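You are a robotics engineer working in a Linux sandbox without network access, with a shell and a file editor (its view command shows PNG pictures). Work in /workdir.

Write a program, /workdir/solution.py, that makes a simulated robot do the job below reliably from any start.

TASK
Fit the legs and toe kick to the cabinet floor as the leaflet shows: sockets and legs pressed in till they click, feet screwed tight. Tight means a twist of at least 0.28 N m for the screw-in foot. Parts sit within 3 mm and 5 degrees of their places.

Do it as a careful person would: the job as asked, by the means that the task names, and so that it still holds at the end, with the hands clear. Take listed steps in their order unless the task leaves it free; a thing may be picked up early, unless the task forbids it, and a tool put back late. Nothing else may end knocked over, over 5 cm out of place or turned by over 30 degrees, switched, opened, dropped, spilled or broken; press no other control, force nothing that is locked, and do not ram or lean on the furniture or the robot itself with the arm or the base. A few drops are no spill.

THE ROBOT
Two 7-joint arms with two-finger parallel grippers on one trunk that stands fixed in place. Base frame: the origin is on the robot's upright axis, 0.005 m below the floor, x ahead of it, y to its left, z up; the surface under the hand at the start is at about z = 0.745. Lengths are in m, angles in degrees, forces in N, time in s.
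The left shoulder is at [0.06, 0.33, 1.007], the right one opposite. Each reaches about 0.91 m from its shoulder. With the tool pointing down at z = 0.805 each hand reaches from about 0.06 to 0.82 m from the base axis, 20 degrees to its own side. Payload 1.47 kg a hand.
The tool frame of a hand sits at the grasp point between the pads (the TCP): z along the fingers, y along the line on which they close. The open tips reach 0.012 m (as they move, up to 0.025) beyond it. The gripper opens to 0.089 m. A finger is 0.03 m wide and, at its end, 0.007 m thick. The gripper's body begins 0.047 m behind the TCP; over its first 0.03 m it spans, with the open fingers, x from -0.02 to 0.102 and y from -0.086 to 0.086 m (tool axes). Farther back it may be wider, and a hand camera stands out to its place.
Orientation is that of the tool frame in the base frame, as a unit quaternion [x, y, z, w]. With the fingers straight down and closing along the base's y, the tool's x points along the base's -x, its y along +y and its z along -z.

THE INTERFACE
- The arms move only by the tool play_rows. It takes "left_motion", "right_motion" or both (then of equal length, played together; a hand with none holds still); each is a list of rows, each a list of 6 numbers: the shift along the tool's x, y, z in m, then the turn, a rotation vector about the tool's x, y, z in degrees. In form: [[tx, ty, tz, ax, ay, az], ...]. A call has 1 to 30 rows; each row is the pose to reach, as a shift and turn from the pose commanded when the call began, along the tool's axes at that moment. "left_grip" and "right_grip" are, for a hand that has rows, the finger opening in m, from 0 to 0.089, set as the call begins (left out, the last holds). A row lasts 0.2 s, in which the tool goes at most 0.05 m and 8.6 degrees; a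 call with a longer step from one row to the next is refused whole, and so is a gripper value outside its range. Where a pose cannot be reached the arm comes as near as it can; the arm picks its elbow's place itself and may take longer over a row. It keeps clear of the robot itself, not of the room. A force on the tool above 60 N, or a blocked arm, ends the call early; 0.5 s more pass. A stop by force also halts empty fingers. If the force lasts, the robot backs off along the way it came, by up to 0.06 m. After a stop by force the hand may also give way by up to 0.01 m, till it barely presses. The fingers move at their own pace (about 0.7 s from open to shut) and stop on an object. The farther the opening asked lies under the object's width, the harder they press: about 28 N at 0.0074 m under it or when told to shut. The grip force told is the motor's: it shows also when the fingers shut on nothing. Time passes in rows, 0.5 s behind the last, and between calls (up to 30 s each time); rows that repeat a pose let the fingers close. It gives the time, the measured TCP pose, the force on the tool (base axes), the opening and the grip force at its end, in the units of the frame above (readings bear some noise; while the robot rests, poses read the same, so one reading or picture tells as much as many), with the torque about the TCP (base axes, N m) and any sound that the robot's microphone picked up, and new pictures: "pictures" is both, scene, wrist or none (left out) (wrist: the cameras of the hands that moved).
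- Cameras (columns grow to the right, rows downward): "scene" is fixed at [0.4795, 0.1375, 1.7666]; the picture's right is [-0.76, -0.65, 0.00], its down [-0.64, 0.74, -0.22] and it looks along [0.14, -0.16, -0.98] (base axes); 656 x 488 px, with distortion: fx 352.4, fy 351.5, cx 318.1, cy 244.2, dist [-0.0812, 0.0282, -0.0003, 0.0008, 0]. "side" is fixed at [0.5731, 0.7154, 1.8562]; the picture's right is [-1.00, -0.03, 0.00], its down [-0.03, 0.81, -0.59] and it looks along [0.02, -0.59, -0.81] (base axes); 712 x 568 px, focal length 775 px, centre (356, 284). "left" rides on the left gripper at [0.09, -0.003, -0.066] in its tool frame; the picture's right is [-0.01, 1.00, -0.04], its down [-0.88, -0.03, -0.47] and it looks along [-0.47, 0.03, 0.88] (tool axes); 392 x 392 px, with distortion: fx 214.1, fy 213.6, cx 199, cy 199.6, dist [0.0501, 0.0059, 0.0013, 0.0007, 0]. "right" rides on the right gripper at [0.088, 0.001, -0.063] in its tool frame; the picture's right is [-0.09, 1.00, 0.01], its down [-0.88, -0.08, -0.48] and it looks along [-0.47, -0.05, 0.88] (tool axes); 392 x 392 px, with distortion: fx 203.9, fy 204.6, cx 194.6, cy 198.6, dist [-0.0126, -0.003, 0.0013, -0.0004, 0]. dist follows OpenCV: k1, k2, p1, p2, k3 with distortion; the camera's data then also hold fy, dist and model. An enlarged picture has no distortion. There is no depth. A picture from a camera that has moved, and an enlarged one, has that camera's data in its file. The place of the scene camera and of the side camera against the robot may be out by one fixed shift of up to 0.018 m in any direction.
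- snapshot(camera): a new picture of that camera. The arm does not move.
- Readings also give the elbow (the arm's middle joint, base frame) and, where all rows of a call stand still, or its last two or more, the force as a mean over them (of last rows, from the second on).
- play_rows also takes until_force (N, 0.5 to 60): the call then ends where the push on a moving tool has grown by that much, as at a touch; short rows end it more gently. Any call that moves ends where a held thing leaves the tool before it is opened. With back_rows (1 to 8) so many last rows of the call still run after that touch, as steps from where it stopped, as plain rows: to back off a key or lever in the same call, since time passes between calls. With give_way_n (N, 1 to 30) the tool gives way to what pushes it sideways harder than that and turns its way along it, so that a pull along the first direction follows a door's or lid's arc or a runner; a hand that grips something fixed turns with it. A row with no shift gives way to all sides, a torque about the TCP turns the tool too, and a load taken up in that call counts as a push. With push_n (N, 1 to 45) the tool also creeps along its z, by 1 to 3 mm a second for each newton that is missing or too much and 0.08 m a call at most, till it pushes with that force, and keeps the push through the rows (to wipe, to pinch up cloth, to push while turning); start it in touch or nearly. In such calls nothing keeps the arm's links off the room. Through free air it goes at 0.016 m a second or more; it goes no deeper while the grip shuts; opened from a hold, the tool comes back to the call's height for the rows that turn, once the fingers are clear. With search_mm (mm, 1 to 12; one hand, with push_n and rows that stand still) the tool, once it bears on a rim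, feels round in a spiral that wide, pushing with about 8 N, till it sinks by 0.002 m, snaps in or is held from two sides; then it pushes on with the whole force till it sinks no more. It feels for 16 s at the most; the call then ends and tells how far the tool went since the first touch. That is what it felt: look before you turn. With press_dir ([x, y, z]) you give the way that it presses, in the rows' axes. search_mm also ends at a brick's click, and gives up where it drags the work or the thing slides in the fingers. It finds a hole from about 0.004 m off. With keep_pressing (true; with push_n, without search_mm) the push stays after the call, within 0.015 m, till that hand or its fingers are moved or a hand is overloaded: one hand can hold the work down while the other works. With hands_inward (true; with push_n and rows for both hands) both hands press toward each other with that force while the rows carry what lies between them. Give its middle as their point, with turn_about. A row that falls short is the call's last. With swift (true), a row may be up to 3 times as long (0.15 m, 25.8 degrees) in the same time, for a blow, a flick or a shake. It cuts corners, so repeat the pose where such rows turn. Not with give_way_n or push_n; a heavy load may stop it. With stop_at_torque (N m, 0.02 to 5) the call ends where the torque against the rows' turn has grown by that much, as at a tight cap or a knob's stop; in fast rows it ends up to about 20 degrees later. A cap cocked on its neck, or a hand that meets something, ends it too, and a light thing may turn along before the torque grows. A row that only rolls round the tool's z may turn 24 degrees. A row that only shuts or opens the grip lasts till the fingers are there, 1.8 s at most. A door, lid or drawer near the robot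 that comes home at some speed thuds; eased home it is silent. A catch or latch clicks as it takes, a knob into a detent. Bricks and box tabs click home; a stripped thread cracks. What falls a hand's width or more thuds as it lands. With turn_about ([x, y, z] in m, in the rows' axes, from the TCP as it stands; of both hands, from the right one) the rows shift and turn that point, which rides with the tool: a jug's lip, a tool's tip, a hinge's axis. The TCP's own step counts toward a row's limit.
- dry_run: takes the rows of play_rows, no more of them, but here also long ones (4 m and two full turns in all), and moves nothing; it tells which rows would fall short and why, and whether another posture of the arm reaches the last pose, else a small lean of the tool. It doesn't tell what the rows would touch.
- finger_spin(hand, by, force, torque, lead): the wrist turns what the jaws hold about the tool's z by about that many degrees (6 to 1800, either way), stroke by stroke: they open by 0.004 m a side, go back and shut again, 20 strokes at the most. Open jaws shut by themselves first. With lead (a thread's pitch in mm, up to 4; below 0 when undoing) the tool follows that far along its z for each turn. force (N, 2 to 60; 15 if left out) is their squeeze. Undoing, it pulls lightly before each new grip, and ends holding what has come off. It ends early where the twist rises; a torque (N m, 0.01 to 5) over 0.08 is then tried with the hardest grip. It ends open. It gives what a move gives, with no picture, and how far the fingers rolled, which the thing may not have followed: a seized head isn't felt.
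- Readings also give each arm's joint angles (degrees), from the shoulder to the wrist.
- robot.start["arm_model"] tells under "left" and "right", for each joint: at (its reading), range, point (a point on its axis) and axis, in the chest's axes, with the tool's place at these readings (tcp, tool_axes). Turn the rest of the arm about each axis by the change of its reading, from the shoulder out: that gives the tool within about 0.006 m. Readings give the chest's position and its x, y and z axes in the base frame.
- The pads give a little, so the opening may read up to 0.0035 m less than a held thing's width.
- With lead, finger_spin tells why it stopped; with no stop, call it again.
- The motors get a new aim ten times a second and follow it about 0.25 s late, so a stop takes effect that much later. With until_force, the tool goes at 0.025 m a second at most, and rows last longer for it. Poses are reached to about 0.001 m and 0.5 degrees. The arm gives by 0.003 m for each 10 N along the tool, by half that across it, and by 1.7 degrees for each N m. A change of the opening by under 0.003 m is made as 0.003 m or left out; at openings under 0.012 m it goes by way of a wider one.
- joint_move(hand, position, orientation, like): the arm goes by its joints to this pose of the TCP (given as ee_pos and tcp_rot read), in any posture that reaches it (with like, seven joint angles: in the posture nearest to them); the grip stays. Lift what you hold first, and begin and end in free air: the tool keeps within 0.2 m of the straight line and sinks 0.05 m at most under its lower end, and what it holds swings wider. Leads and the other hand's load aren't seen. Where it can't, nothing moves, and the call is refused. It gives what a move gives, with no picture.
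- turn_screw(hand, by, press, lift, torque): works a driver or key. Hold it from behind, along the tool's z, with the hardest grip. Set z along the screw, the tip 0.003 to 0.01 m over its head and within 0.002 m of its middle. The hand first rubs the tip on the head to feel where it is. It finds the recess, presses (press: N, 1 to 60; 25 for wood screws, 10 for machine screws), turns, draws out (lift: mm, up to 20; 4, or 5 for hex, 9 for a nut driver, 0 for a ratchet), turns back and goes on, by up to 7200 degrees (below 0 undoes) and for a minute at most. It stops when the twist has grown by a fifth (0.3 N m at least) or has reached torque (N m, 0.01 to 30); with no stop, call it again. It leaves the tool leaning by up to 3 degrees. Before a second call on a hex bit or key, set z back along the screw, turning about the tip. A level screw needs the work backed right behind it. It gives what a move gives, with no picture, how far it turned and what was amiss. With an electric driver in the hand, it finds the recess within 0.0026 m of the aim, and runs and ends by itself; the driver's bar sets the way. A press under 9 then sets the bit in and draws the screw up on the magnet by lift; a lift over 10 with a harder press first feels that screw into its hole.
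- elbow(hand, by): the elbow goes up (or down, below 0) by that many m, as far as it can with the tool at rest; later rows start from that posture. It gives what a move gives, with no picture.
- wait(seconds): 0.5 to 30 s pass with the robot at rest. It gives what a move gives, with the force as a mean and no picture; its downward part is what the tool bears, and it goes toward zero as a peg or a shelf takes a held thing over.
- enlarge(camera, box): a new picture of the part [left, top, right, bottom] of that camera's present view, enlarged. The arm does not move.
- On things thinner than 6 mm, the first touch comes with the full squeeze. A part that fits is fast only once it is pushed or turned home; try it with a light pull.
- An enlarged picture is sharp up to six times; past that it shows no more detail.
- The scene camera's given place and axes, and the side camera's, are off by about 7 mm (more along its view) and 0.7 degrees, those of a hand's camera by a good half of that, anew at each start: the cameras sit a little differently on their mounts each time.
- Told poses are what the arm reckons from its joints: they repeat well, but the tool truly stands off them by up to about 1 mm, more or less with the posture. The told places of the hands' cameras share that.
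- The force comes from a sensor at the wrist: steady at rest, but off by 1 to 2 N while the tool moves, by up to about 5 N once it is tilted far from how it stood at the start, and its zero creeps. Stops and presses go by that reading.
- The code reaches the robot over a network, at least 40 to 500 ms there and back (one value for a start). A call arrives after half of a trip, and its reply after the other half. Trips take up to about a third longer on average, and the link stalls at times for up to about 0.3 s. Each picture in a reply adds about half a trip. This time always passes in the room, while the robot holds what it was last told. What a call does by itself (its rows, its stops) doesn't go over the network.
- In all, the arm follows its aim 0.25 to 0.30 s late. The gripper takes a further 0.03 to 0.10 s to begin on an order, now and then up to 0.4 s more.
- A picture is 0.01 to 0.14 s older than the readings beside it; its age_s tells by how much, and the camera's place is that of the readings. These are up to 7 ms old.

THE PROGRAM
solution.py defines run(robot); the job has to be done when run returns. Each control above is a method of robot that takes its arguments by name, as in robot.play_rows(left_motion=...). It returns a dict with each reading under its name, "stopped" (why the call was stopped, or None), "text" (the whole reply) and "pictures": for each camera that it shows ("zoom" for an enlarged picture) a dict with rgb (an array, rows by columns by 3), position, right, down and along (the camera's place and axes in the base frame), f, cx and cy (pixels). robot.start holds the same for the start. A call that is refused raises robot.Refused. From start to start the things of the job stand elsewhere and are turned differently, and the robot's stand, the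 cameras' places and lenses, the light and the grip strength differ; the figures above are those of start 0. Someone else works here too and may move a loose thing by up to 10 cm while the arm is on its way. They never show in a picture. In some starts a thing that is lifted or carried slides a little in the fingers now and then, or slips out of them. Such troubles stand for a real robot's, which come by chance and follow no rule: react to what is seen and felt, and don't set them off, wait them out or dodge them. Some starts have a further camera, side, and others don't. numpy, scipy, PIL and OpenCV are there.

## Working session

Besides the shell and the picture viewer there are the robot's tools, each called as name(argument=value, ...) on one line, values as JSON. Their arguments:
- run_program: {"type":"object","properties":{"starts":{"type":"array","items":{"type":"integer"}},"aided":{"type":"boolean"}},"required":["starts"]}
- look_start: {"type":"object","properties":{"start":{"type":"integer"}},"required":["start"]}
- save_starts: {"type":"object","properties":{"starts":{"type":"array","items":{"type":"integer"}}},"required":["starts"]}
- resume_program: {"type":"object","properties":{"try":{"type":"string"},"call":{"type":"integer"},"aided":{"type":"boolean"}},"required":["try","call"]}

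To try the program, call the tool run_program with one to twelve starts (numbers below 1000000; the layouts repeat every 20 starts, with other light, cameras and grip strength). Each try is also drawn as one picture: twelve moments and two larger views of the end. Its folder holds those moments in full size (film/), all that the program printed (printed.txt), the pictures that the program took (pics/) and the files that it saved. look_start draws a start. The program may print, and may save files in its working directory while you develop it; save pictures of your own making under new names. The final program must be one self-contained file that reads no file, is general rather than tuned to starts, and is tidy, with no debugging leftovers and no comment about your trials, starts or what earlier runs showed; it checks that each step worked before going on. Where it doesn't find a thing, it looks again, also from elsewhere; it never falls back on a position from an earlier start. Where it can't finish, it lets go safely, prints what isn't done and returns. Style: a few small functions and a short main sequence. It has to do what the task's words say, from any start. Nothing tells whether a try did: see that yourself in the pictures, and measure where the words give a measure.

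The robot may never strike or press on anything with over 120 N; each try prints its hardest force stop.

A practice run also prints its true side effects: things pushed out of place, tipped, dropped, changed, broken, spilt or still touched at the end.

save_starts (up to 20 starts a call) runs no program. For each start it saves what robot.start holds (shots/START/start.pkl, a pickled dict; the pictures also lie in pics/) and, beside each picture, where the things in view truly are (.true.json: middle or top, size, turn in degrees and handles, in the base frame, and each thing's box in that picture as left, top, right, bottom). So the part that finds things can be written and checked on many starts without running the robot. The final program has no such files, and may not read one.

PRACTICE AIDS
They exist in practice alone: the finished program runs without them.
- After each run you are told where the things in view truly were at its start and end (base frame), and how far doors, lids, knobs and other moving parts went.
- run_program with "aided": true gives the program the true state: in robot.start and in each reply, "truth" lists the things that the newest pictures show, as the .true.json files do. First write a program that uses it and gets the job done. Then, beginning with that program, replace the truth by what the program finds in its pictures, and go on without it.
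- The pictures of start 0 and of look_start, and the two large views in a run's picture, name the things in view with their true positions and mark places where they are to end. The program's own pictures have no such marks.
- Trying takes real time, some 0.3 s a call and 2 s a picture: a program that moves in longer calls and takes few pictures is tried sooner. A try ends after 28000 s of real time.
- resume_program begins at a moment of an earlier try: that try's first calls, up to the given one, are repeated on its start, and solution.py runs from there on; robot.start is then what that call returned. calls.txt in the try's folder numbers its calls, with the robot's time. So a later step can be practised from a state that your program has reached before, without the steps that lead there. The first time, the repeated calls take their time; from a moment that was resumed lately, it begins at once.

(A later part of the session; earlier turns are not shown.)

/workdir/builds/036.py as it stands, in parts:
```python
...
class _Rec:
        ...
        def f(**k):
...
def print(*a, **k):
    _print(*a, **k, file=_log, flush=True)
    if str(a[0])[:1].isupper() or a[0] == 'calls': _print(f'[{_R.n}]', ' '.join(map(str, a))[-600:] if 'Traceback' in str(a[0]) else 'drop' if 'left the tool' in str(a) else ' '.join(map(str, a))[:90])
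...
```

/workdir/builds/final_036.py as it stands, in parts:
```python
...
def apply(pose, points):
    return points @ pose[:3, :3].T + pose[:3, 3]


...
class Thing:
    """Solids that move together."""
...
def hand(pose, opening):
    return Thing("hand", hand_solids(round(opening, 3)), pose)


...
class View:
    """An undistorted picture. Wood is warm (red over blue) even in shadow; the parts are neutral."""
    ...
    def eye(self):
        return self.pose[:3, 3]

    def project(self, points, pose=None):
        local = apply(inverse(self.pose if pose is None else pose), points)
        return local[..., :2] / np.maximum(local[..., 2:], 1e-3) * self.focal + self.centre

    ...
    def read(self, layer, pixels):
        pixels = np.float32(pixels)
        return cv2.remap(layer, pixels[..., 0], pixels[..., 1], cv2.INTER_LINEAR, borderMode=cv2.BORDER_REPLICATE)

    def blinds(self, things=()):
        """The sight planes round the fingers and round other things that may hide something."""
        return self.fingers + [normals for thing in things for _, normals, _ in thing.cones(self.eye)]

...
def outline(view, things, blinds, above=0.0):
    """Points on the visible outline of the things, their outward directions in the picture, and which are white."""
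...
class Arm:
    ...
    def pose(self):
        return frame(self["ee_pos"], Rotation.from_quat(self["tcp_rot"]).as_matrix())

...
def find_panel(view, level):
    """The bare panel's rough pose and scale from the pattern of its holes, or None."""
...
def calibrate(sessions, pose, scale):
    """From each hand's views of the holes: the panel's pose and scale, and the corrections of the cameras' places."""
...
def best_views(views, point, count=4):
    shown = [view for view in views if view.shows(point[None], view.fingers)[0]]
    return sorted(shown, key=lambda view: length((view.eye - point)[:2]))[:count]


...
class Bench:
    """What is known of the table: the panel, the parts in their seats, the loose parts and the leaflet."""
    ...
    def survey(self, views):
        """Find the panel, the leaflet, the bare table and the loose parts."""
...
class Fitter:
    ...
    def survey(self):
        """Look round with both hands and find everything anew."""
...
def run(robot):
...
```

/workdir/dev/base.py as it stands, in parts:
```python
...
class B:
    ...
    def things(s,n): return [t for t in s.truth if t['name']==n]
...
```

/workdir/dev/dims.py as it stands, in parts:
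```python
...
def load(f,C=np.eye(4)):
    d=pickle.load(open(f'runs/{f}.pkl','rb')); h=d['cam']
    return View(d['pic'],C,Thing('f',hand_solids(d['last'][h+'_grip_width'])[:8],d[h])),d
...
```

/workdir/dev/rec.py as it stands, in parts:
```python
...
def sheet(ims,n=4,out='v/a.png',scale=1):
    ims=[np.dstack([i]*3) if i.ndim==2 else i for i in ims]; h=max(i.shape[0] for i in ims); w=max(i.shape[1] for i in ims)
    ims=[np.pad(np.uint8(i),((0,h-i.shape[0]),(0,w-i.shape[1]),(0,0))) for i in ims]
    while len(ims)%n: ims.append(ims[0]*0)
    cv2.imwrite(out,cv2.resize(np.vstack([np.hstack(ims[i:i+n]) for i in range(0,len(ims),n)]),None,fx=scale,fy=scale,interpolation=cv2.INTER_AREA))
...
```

View /tmp/m1.png

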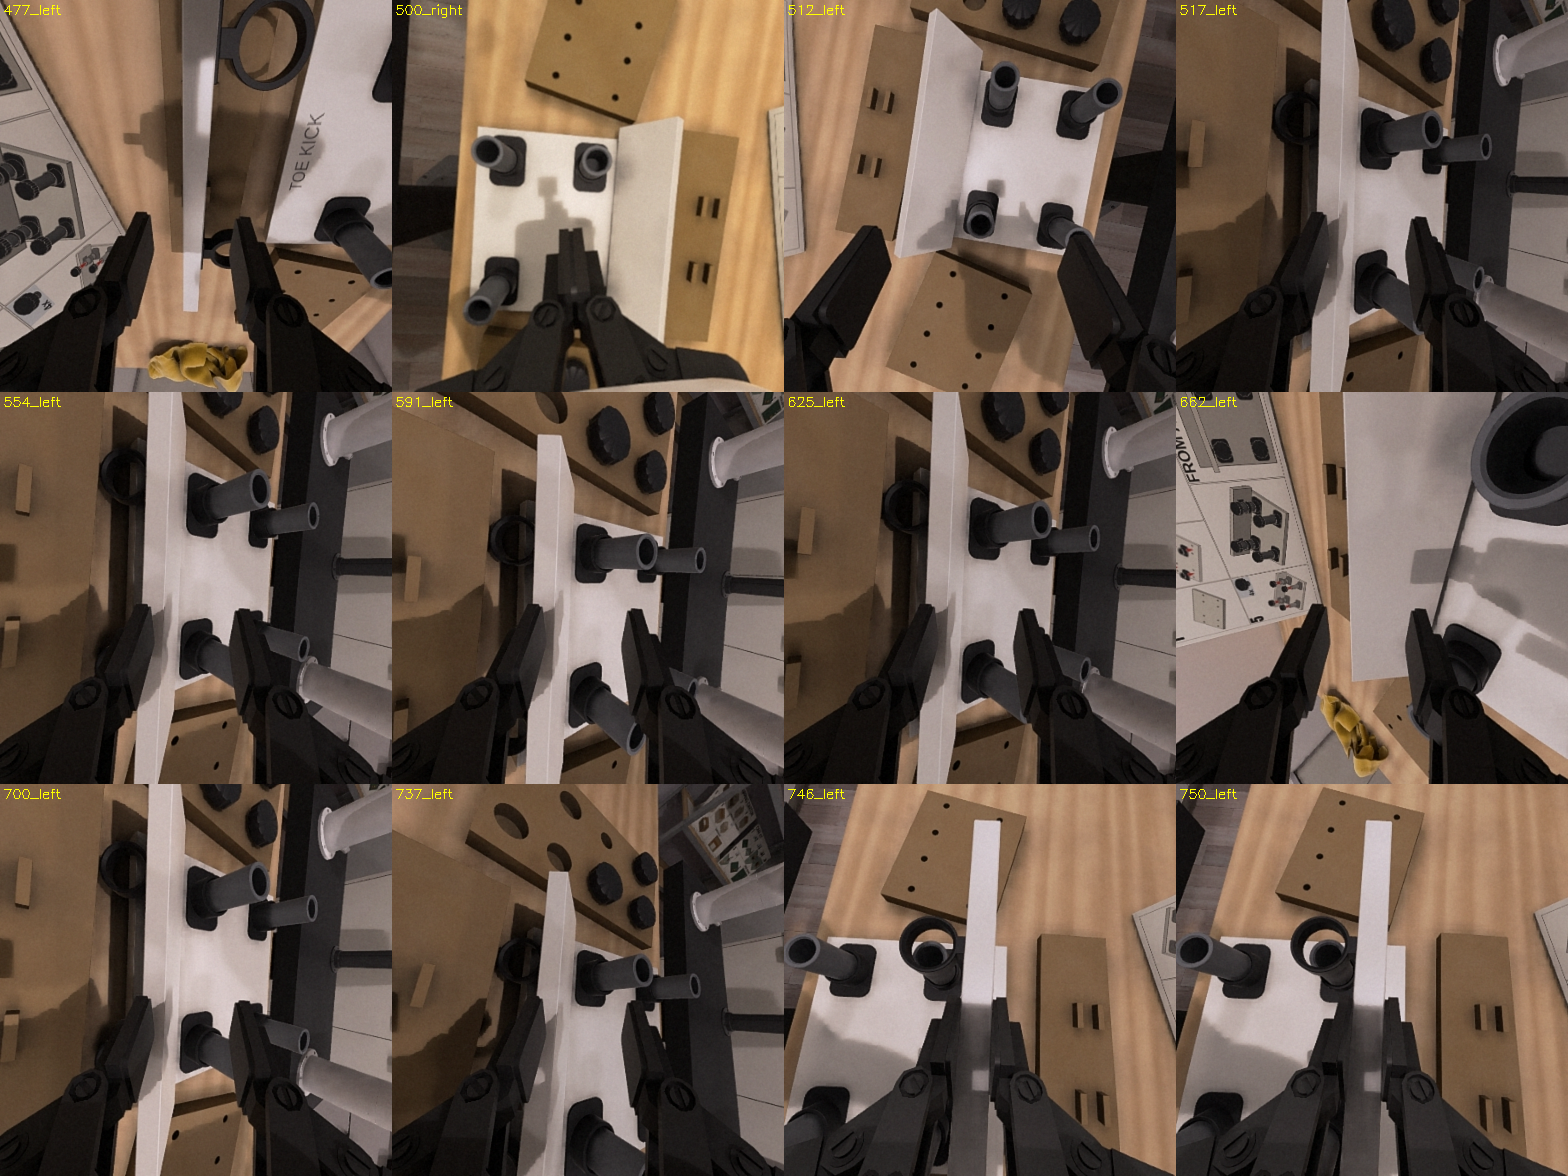

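View /tmp/m2.png

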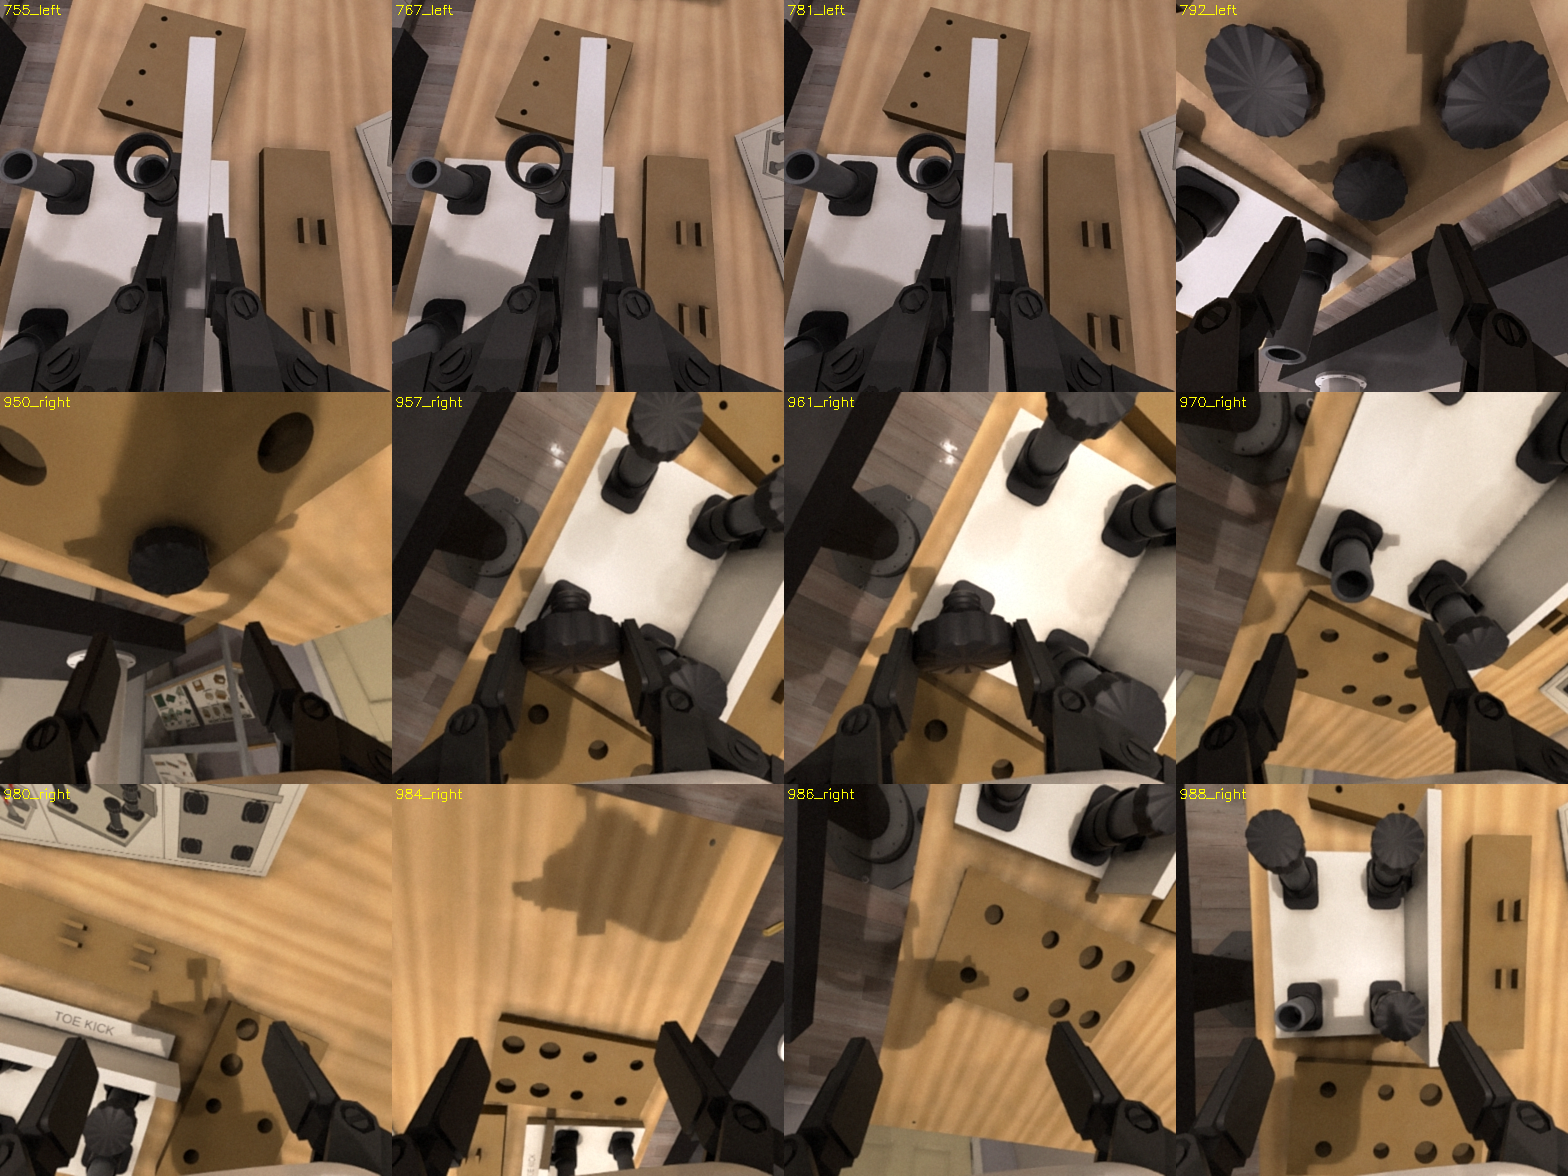

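```bash
cd /workdir; ls dev; cat build.sh; cat runs/036_start134/pics/711_right.json; cat dev/rec.py
```

```text
acc.py
b2.py
ba0.py
base.py
bores.py
brief.py
bumps.py
cache.py
calls.py
chaos.py
collect.py
dims.py
drops.py
dump.py
e1.py
e2.py
e3.py
e4.py
e5.py
e6.py
e7.py
e8.py
feet.py
final.py
hook.py
inhand.py
k1.py
k2.py
k3.py
kickdrop.py
kickpose.py
moved.py
off.py
rec.py
replay.py
ring.py
show.py
slides.py
sub.py
t1.py
t10.py
t11.py
t12.py
t12b.py
t2.py
t3.py
t4.py
t7.py
t8.py
t9.py
tight.py
tr.py
two.sh
w.py
x_swing.py
#!/bin/sh
cd /workdir; if [ "$1" = final ]; then cat src/*.py > solution.py; else cat src/*.py dev/hook.py > solution.py; fi
n=$(ls runs | tail -1 | cut -c1-3 | sed 's/^0*//'); cat src/*.py dev/hook.py > builds/$(printf %03d $((n+1))).py
python3 -c "import ast;ast.parse(open('solution.py').read())"
{"position": [0.6218, 0.0523, 1.1069], "right": [0.479, -0.8748, 0.0718], "down": [-0.8771, -0.474, 0.0771], "along": [-0.0334, -0.0999, -0.9944], "f": 217.8, "cx": 191.1, "cy": 202.1, "fy": 218.9, "dist": [0.0284, -0.0037, -0.0006, -0.0004, 0], "model": "radial", "age_s": 0.097}import pickle,glob,sys,time,cv2,numpy as np
def records(start,run='*'):
    f=open(sorted(glob.glob(f'/workdir/runs/{run}_start{start}/rec.pkl'))[-1],'rb'); out=[]
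    while True:
        try: n,k,r=pickle.load(f)
        except EOFError: return out
        if isinstance(r,dict):
            for p in r['pictures'].values(): p['rgb']=cv2.imdecode(p['rgb'],1)
        out.append((n,k,r))
def start_of(run): return int(glob.glob(f'/workdir/runs/{run:03d}_*')[0].split('start')[1])
def sheet(ims,n=4,out='v/a.png',scale=1):
    ims=[np.dstack([i]*3) if i.ndim==2 else i for i in ims]; h=max(i.shape[0] for i in ims); w=max(i.shape[1] for i in ims)
    ims=[np.pad(np.uint8(i),((0,h-i.shape[0]),(0,w-i.shape[1]),(0,0))) for i in ims]
    while len(ims)%n: ims.append(ims[0]*0)
    cv2.imwrite(out,cv2.resize(np.vstack([np.hstack(ims[i:i+n]) for i in range(0,len(ims),n)]),None,fx=scale,fy=scale,interpolation=cv2.INTER_AREA))
def label(im,t):
    im=np.ascontiguousarray(im); cv2.putText(im,str(t),(4,22),0,0.7,(0,255,255),2); return im
if __name__=='__main__':
    a=[float(x) for x in sys.argv[1:]]+[0,1e9,6,0.6][len(sys.argv)-2:]
    sheet([label(np.uint8(255*(p['rgb'][...,::-1]/255)**0.75),i) for i,(n,k,r) in enumerate(records(int(a[0]))) if i and a[1]<=i<=a[2] and isinstance(r,dict) for p in r['pictures'].values()],int(a[3]),scale=a[4])
```

```bash
cd /workdir && cat dev/ring.py | head -60; cat dev/sub.py; ls runs | tr '\n' ' '; nproc
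```

```text
# ======== experiment: what holds a ring up, and what frees it
_unf = Bench.unfinished
Bench.unfinished = lambda s: [p for p in _unf(s) if p[1] < 2 and p[0] != 'foot']
Bench.missing = lambda s, kind: (1 if kind == 'toe kick' else 4) - sum(k == kind for k, _ in s.seated) > sum(p.kind == kind for p in s.loose)
def _nm(s, arms, kind):
    return min((m[0] for p in s.loose if p.kind == kind and (m := s.first_moves(arms, p))), key=lambda m: m.cost)
Bench.next_move = _nm
_rel = Fitter.release
def _release(s, arm):
    if arm.load.kind != 'toe kick' or ('toe kick', 0) not in s.bench.seated: return _rel(s, arm)
    home = s.bench.home('toe kick', 0); goal = tool_to_put(arm.load, home, arm.pose); A = home.pose[:3, :3]
    def say(tag, look=False):
        t = ''
        if look:
            arm.look(); K = [x for x in _R.truth if x['name'] == 'toe kick'][0]; P = [x for x in _R.truth if 'panel' in x['name']][0]
            t = f"true {(K['centre'][2] - P['centre'][2] - .0505 * s.bench.scale) * 1e3:.1f} t{K['tilt']} panel {np.array(P['centre'][:2]) * 1e3}"
        gap = (arm.pose[2, 3] - goal[2, 3]) * 1e3
        print('x', _R.n, tag, f'gap {gap:.1f}', 'F', (arm['ft_force'] @ A).round(1), 'M', (arm['moment'] @ A).round(2), t)
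        return gap
    base = min(say('first', True), 0.5)
    ring = apply(home.pose, np.array([0, 0, .052]))
    for x, y in [(2,0),(-2,0),(2,2),(-2,-2),(2,-2),(-2,2),(0,2.5),(0,-2.5)] * 2:
        g = shift(*A @ [x * 1e-3, y * 1e-3, 0]) @ goal
        arm.glide(shift(z=0.014) @ arm.pose); arm.glide(shift(z=0.014) @ g)
        arm.lower(g, 11); say('   low', True)
        arm.ease_down(shift(*A @ [x * .4e-3, y * .4e-3, 0]) @ goal); gap = say('   stir', True)
        if gap < 0: goal = shift(z=gap * 1e-3) @ goal
    _rel(s, arm); say('released', True)
Fitter.release = _release
ROUNDS = 3
def sub(f,*pairs):
    s=open(f).read()
    for a,b in zip(pairs[::2],pairs[1::2]):
        assert a in s,(f,a); s=s.replace(a,b)
    open(f,'w').write(s)
def cut(f,a,b,new):
    s=open(f).read(); i=s.index(a); j=s.index(b,i) if b else len(s); open(f,'w').write(s[:i]+new+s[j:])
002_start16 005_start0 006_start0 007_start0 008_start0 009_start0 010_start0 011_start0 012_start0 013_start0 014_start21 014_start34 015_start21 015_start23 015_start34 016_start20 016_start22 016_start26 016_start29 016_start31 016_start33 016_start36 017_start0 017_start21 017_start22 017_start23 018_start0 018_start21 018_start22 018_start23 018_start24 018_start29 019_start22 019_start25 019_start26 019_start27 019_start28 019_start29 019_start30 019_start32 020_start22 020_start23 020_start31 020_start33 020_start34 020_start35 020_start36 020_start37 020_start38 020_start39 021_start34 022_start34 023_start40 023_start41 023_start44 023_start45 023_start46 023_start47 023_start48 023_start50 024_start1 024_start2 024_start3 024_start4 024_start5 024_start6 024_start7 024_start8 025_start41 025_start42 025_start43 025_start45 025_start46 025_start47 025_start48 025_start49 026_start60 026_start61 026_start62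 026_start63 026_start64 026_start65 026_start66 026_start67 026_start68 026_start69 026_start70 026_start71 027_start72 027_start73 027_start74 027_start75 027_start76 027_start77 027_start78 027_start79 027_start80 027_start81 027_start82 027_start83 028_start73 028_start75 028_start78 028_start82 028_start92 028_start93 028_start94 028_start95 029_start101 029_start106 029_start109 029_start111 029_start112 029_start114 029_start67 029_start75 029_start82 029_start93 030_start120 030_start121 030_start122 030_start123 030_start124 030_start125 030_start126 030_start127 030_start128 030_start129 030_start130 030_start131 031_start111 031_start120 031_start128 031_start93 032_start106 032_start128 032_start67 032_start93 033_start113 033_start128 033_start93 034_start108 034_start128 034_start93 035_start108 035_start128 035_start93 036_start132 036_start133 036_start134 036_start135 036_start136 036_start137 036_start138 036_start139 036_start140 036_start141 036_start142 036_start148 2
```

```bash
cd /workdir
cat > dev/pics.py <<'E'
"""Offline views from the pics of a hook-free run."""
import sys,glob,json,pickle,os,types,cv2,numpy as np
def module(path=None):
    m=types.ModuleType('sol'); sys.modules['sol']=m
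    exec(open(path).read() if path else ''.join(open(f).read() for f in sorted(glob.glob('/workdir/src/*.py'))),m.__dict__); return m
def picture(f):
    p=json.load(open(f[:-4]+'.json')); p['rgb']=cv2.imread(f)[...,::-1].copy(); return p
class Run:
    def __init__(s,m,name):
        s.m=m; s.dir=f'/workdir/runs/{name}/pics/'; s.name=name
        s.files=sorted(((int(os.path.basename(f).split('_')[0]),os.path.basename(f)[:-4].split('_')[1]) for f in glob.glob(s.dir+'*.png')))
        s.files=[f for f in s.files if f[0] and f[1] in('left','right')]
        st=pickle.load(open('/workdir/shots/0/start.pkl','rb')); rb=types.SimpleNamespace(start=st)
        s.arms={k:m.Arm(rb,k) for k in('right','left')}; s.corr={k:np.eye(4) for k in s.arms}
        c=f'/tmp/cal_{name}.pkl'
        if not os.path.exists(c):
            g=m.find_panel(s.view(s.files[0][0]),0.763)
            ses=[[s.view(n) for n,k in s.files[1:19] if k==side] for side in('right','left')]
            pickle.dump(m.calibrate(ses,*g),open(c,'wb'))
        s.pose,s.scale,cor=pickle.load(open(c,'rb')); s.corr=dict(zip(('right','left'),cor))
    def view(s,n):
        m=s.m; side=dict(s.files)[n]; p=picture(s.dir+f'{n:03d}_{side}.png'); v=m.View(p)
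        tool=v.pose@np.linalg.inv(s.arms[side].mount); best=[]
        for o in (0,0.016,0.034,0.044,0.058,0.066,0.089):
            h=m.hand(tool,o); pts=m.apply(tool,np.array([x.middle for x in h.solids[:8]])[[0,1,4,5]])
            best.append((v.read(v.light,v.project(pts)[None]).mean(),o))
        h=m.hand(tool,min(best)[1]); v=m.View(p,s.corr[side],m.Thing('fingers',h.solids[:10],tool)); v.n=n; return v
    def views(s,a,b): return [s.view(n) for n,k in s.files if a<=n<=b]
def draw(m,v,things,size=110,zoom=3):
    c=v.project(things[0].middle); M=np.float32([[zoom,0,zoom*(size/2-c[0])],[0,zoom,zoom*(size/2-c[1])]])
    im=cv2.warpAffine(np.uint8(255*(v.rgb[...,::-1]/255)**.7),M,(size*zoom,)*2)
    for t,col in zip(things,[(0,255,0),(0,0,255),(255,0,0)]):
        for p in v.project(m.outline(v,[t],v.blinds())[0]): cv2.circle(im,tuple(int(x) for x in M@np.r_[p,1]),0,col,-1)
    return im
E
cat > dev/m134.py <<'E'
import sys; sys.path[:0]=['/workdir/dev']
from pics import *; from rec import sheet
np.set_printoptions(precision=3,suppress=True)
m=module(); r=Run(m,'036_start134'); print(r.scale,r.pose[:3,3])
idf=m.identify
def ident(views,spot,*a):
    x=idf(views,spot,*a); print('   id',spot,a[2],x[0].kind,round(x[0].tilt),round(x[1],2)); return x
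m.identify=ident
for a,b in [(711,732),(492,512)]:
    B=m.Bench(r.pose,r.scale); B.fast={(k,i) for k in('socket','leg') for i in range(4)}
    V=r.views(a,b); B.survey(V)
    for p in B.loose: print(a,p.kind,round(p.tilt),p.middle,round((p.bottom-B.table)*1e3))
    if a==711:
        ims=[]
        for p in B.loose:
            ims+=[draw(m,v,[p],*((330,1) if p.kind=='toe kick' else (110,3))) for v in m.best_views(V,p.middle)]; ims+=[ims[0]*0]*(-len(ims)%4)
        sheet(ims,4,'/tmp/a.png')
E
python dev/m134.py
```

```text
1.0326149194840681 [0.469 0.069 0.767]
   id [ 0.607 -0.363] 0.003 foot 0 0.79
   id [ 0.403 -0.243] 0.003 foot 0 0.4
   id [ 0.403 -0.243] 0.012 foot 0 0.4
   id [ 0.403 -0.243] 0.023 foot 0 0.48
   id [ 0.511 -0.156] 0.003 foot 0 0.54
   id [ 0.511 -0.156] 0.012 foot 0 0.53
   id [ 0.511 -0.156] 0.023 foot 0 0.63
   id [ 0.418 -0.15 ] 0.003 foot 0 0.46
   id [ 0.418 -0.15 ] 0.012 foot 0 0.47
   id [ 0.418 -0.15 ] 0.023 foot 0 0.5
   id [ 0.298 -0.513] 0.003 socket 25 0.07
   id [ 0.298 -0.513] 0.012 socket 25 0.06
   id [ 0.298 -0.513] 0.023 leg 90 0.08
   id [ 0.415 -0.336] 0.003 leg 90 0.11
   id [ 0.415 -0.336] 0.012 leg 90 0.11
   id [ 0.415 -0.336] 0.023 leg 90 0.09
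   id [ 0.484 -0.21 ] 0.003 socket 0 0.43
   id [ 0.484 -0.21 ] 0.012 socket 0 0.4
   id [ 0.484 -0.21 ] 0.023 socket 0 0.4
   id [ 0.289 -0.165] 0.003 socket 97 0.06
   id [ 0.289 -0.165] 0.012 socket 97 0.06
   id [ 0.289 -0.165] 0.023 socket 25 0.09
   id [0.37  0.657] 0.003 leg 90 0.04
   id [0.37  0.657] 0.012 leg 90 0.04
   id [0.37  0.657] 0.023 leg 90 0.04
   id [0.619 0.516] 0.003 leg 90 0.04
   id [0.619 0.516] 0.012 leg 90 0.04
   id [0.619 0.516] 0.023 leg 90 0.04
711 toe kick 63 [0.579 0.072 0.805] -1
711 foot 0 [ 0.607 -0.362  0.778] -2
711 foot 0 [ 0.51  -0.158  0.785] 5
711 foot 0 [ 0.419 -0.151  0.785] 5
711 foot 0 [ 0.416 -0.254  0.795] 15
   id [ 0.607 -0.363] 0.003 foot 0 0.71
   id [ 0.418 -0.153] 0.003 foot 0 0.73
   id [ 0.409 -0.246] 0.003 foot 0 0.73
   id [ 0.511 -0.156] 0.003 foot 0 0.62
   id [ 0.472 -0.228] 0.003 socket 0 0.35
   id [ 0.472 -0.228] 0.012 leg 180 0.41
   id [ 0.472 -0.228] 0.023 leg 180 0.47
   id [ 0.286 -0.036] 0.003 socket 25 0.16
   id [ 0.286 -0.036] 0.012 socket 25 0.16
   id [ 0.286 -0.036] 0.023 socket 25 0.16
   id [ 0.496 -0.318] 0.003 socket 0 0.11
   id [ 0.496 -0.318] 0.012 foot 0 0.09
   id [ 0.496 -0.318] 0.023 socket 0 0.11
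   id [0.421 0.693] 0.003 leg 90 0.03
   id [0.421 0.693] 0.012 leg 90 0.04
   id [0.421 0.693] 0.023 socket 0 0.05
   id [ 0.274 -0.18 ] 0.003 socket 25 0.16
   id [ 0.274 -0.18 ] 0.012 socket 0 0.13
   id [ 0.274 -0.18 ] 0.023 socket 0 0.17
   id [0.703 0.54 ] 0.003 socket 0 0.04
   id [0.703 0.54 ] 0.012 leg 0 0.03
   id [0.703 0.54 ] 0.023 leg 90 0.05
   id [0.631 0.03 ] 0.003 socket 25 0.07
   id [0.631 0.03 ] 0.012 leg 0 0.07
   id [0.631 0.03 ] 0.023 foot 0 0.05
492 toe kick 62 [0.578 0.072 0.805] 0
492 foot 0 [ 0.419 -0.151  0.786] 5
492 foot 0 [ 0.413 -0.244  0.786] 6
492 foot 0 [ 0.607 -0.363  0.779] -2
492 foot 0 [ 0.509 -0.158  0.786] 5
```

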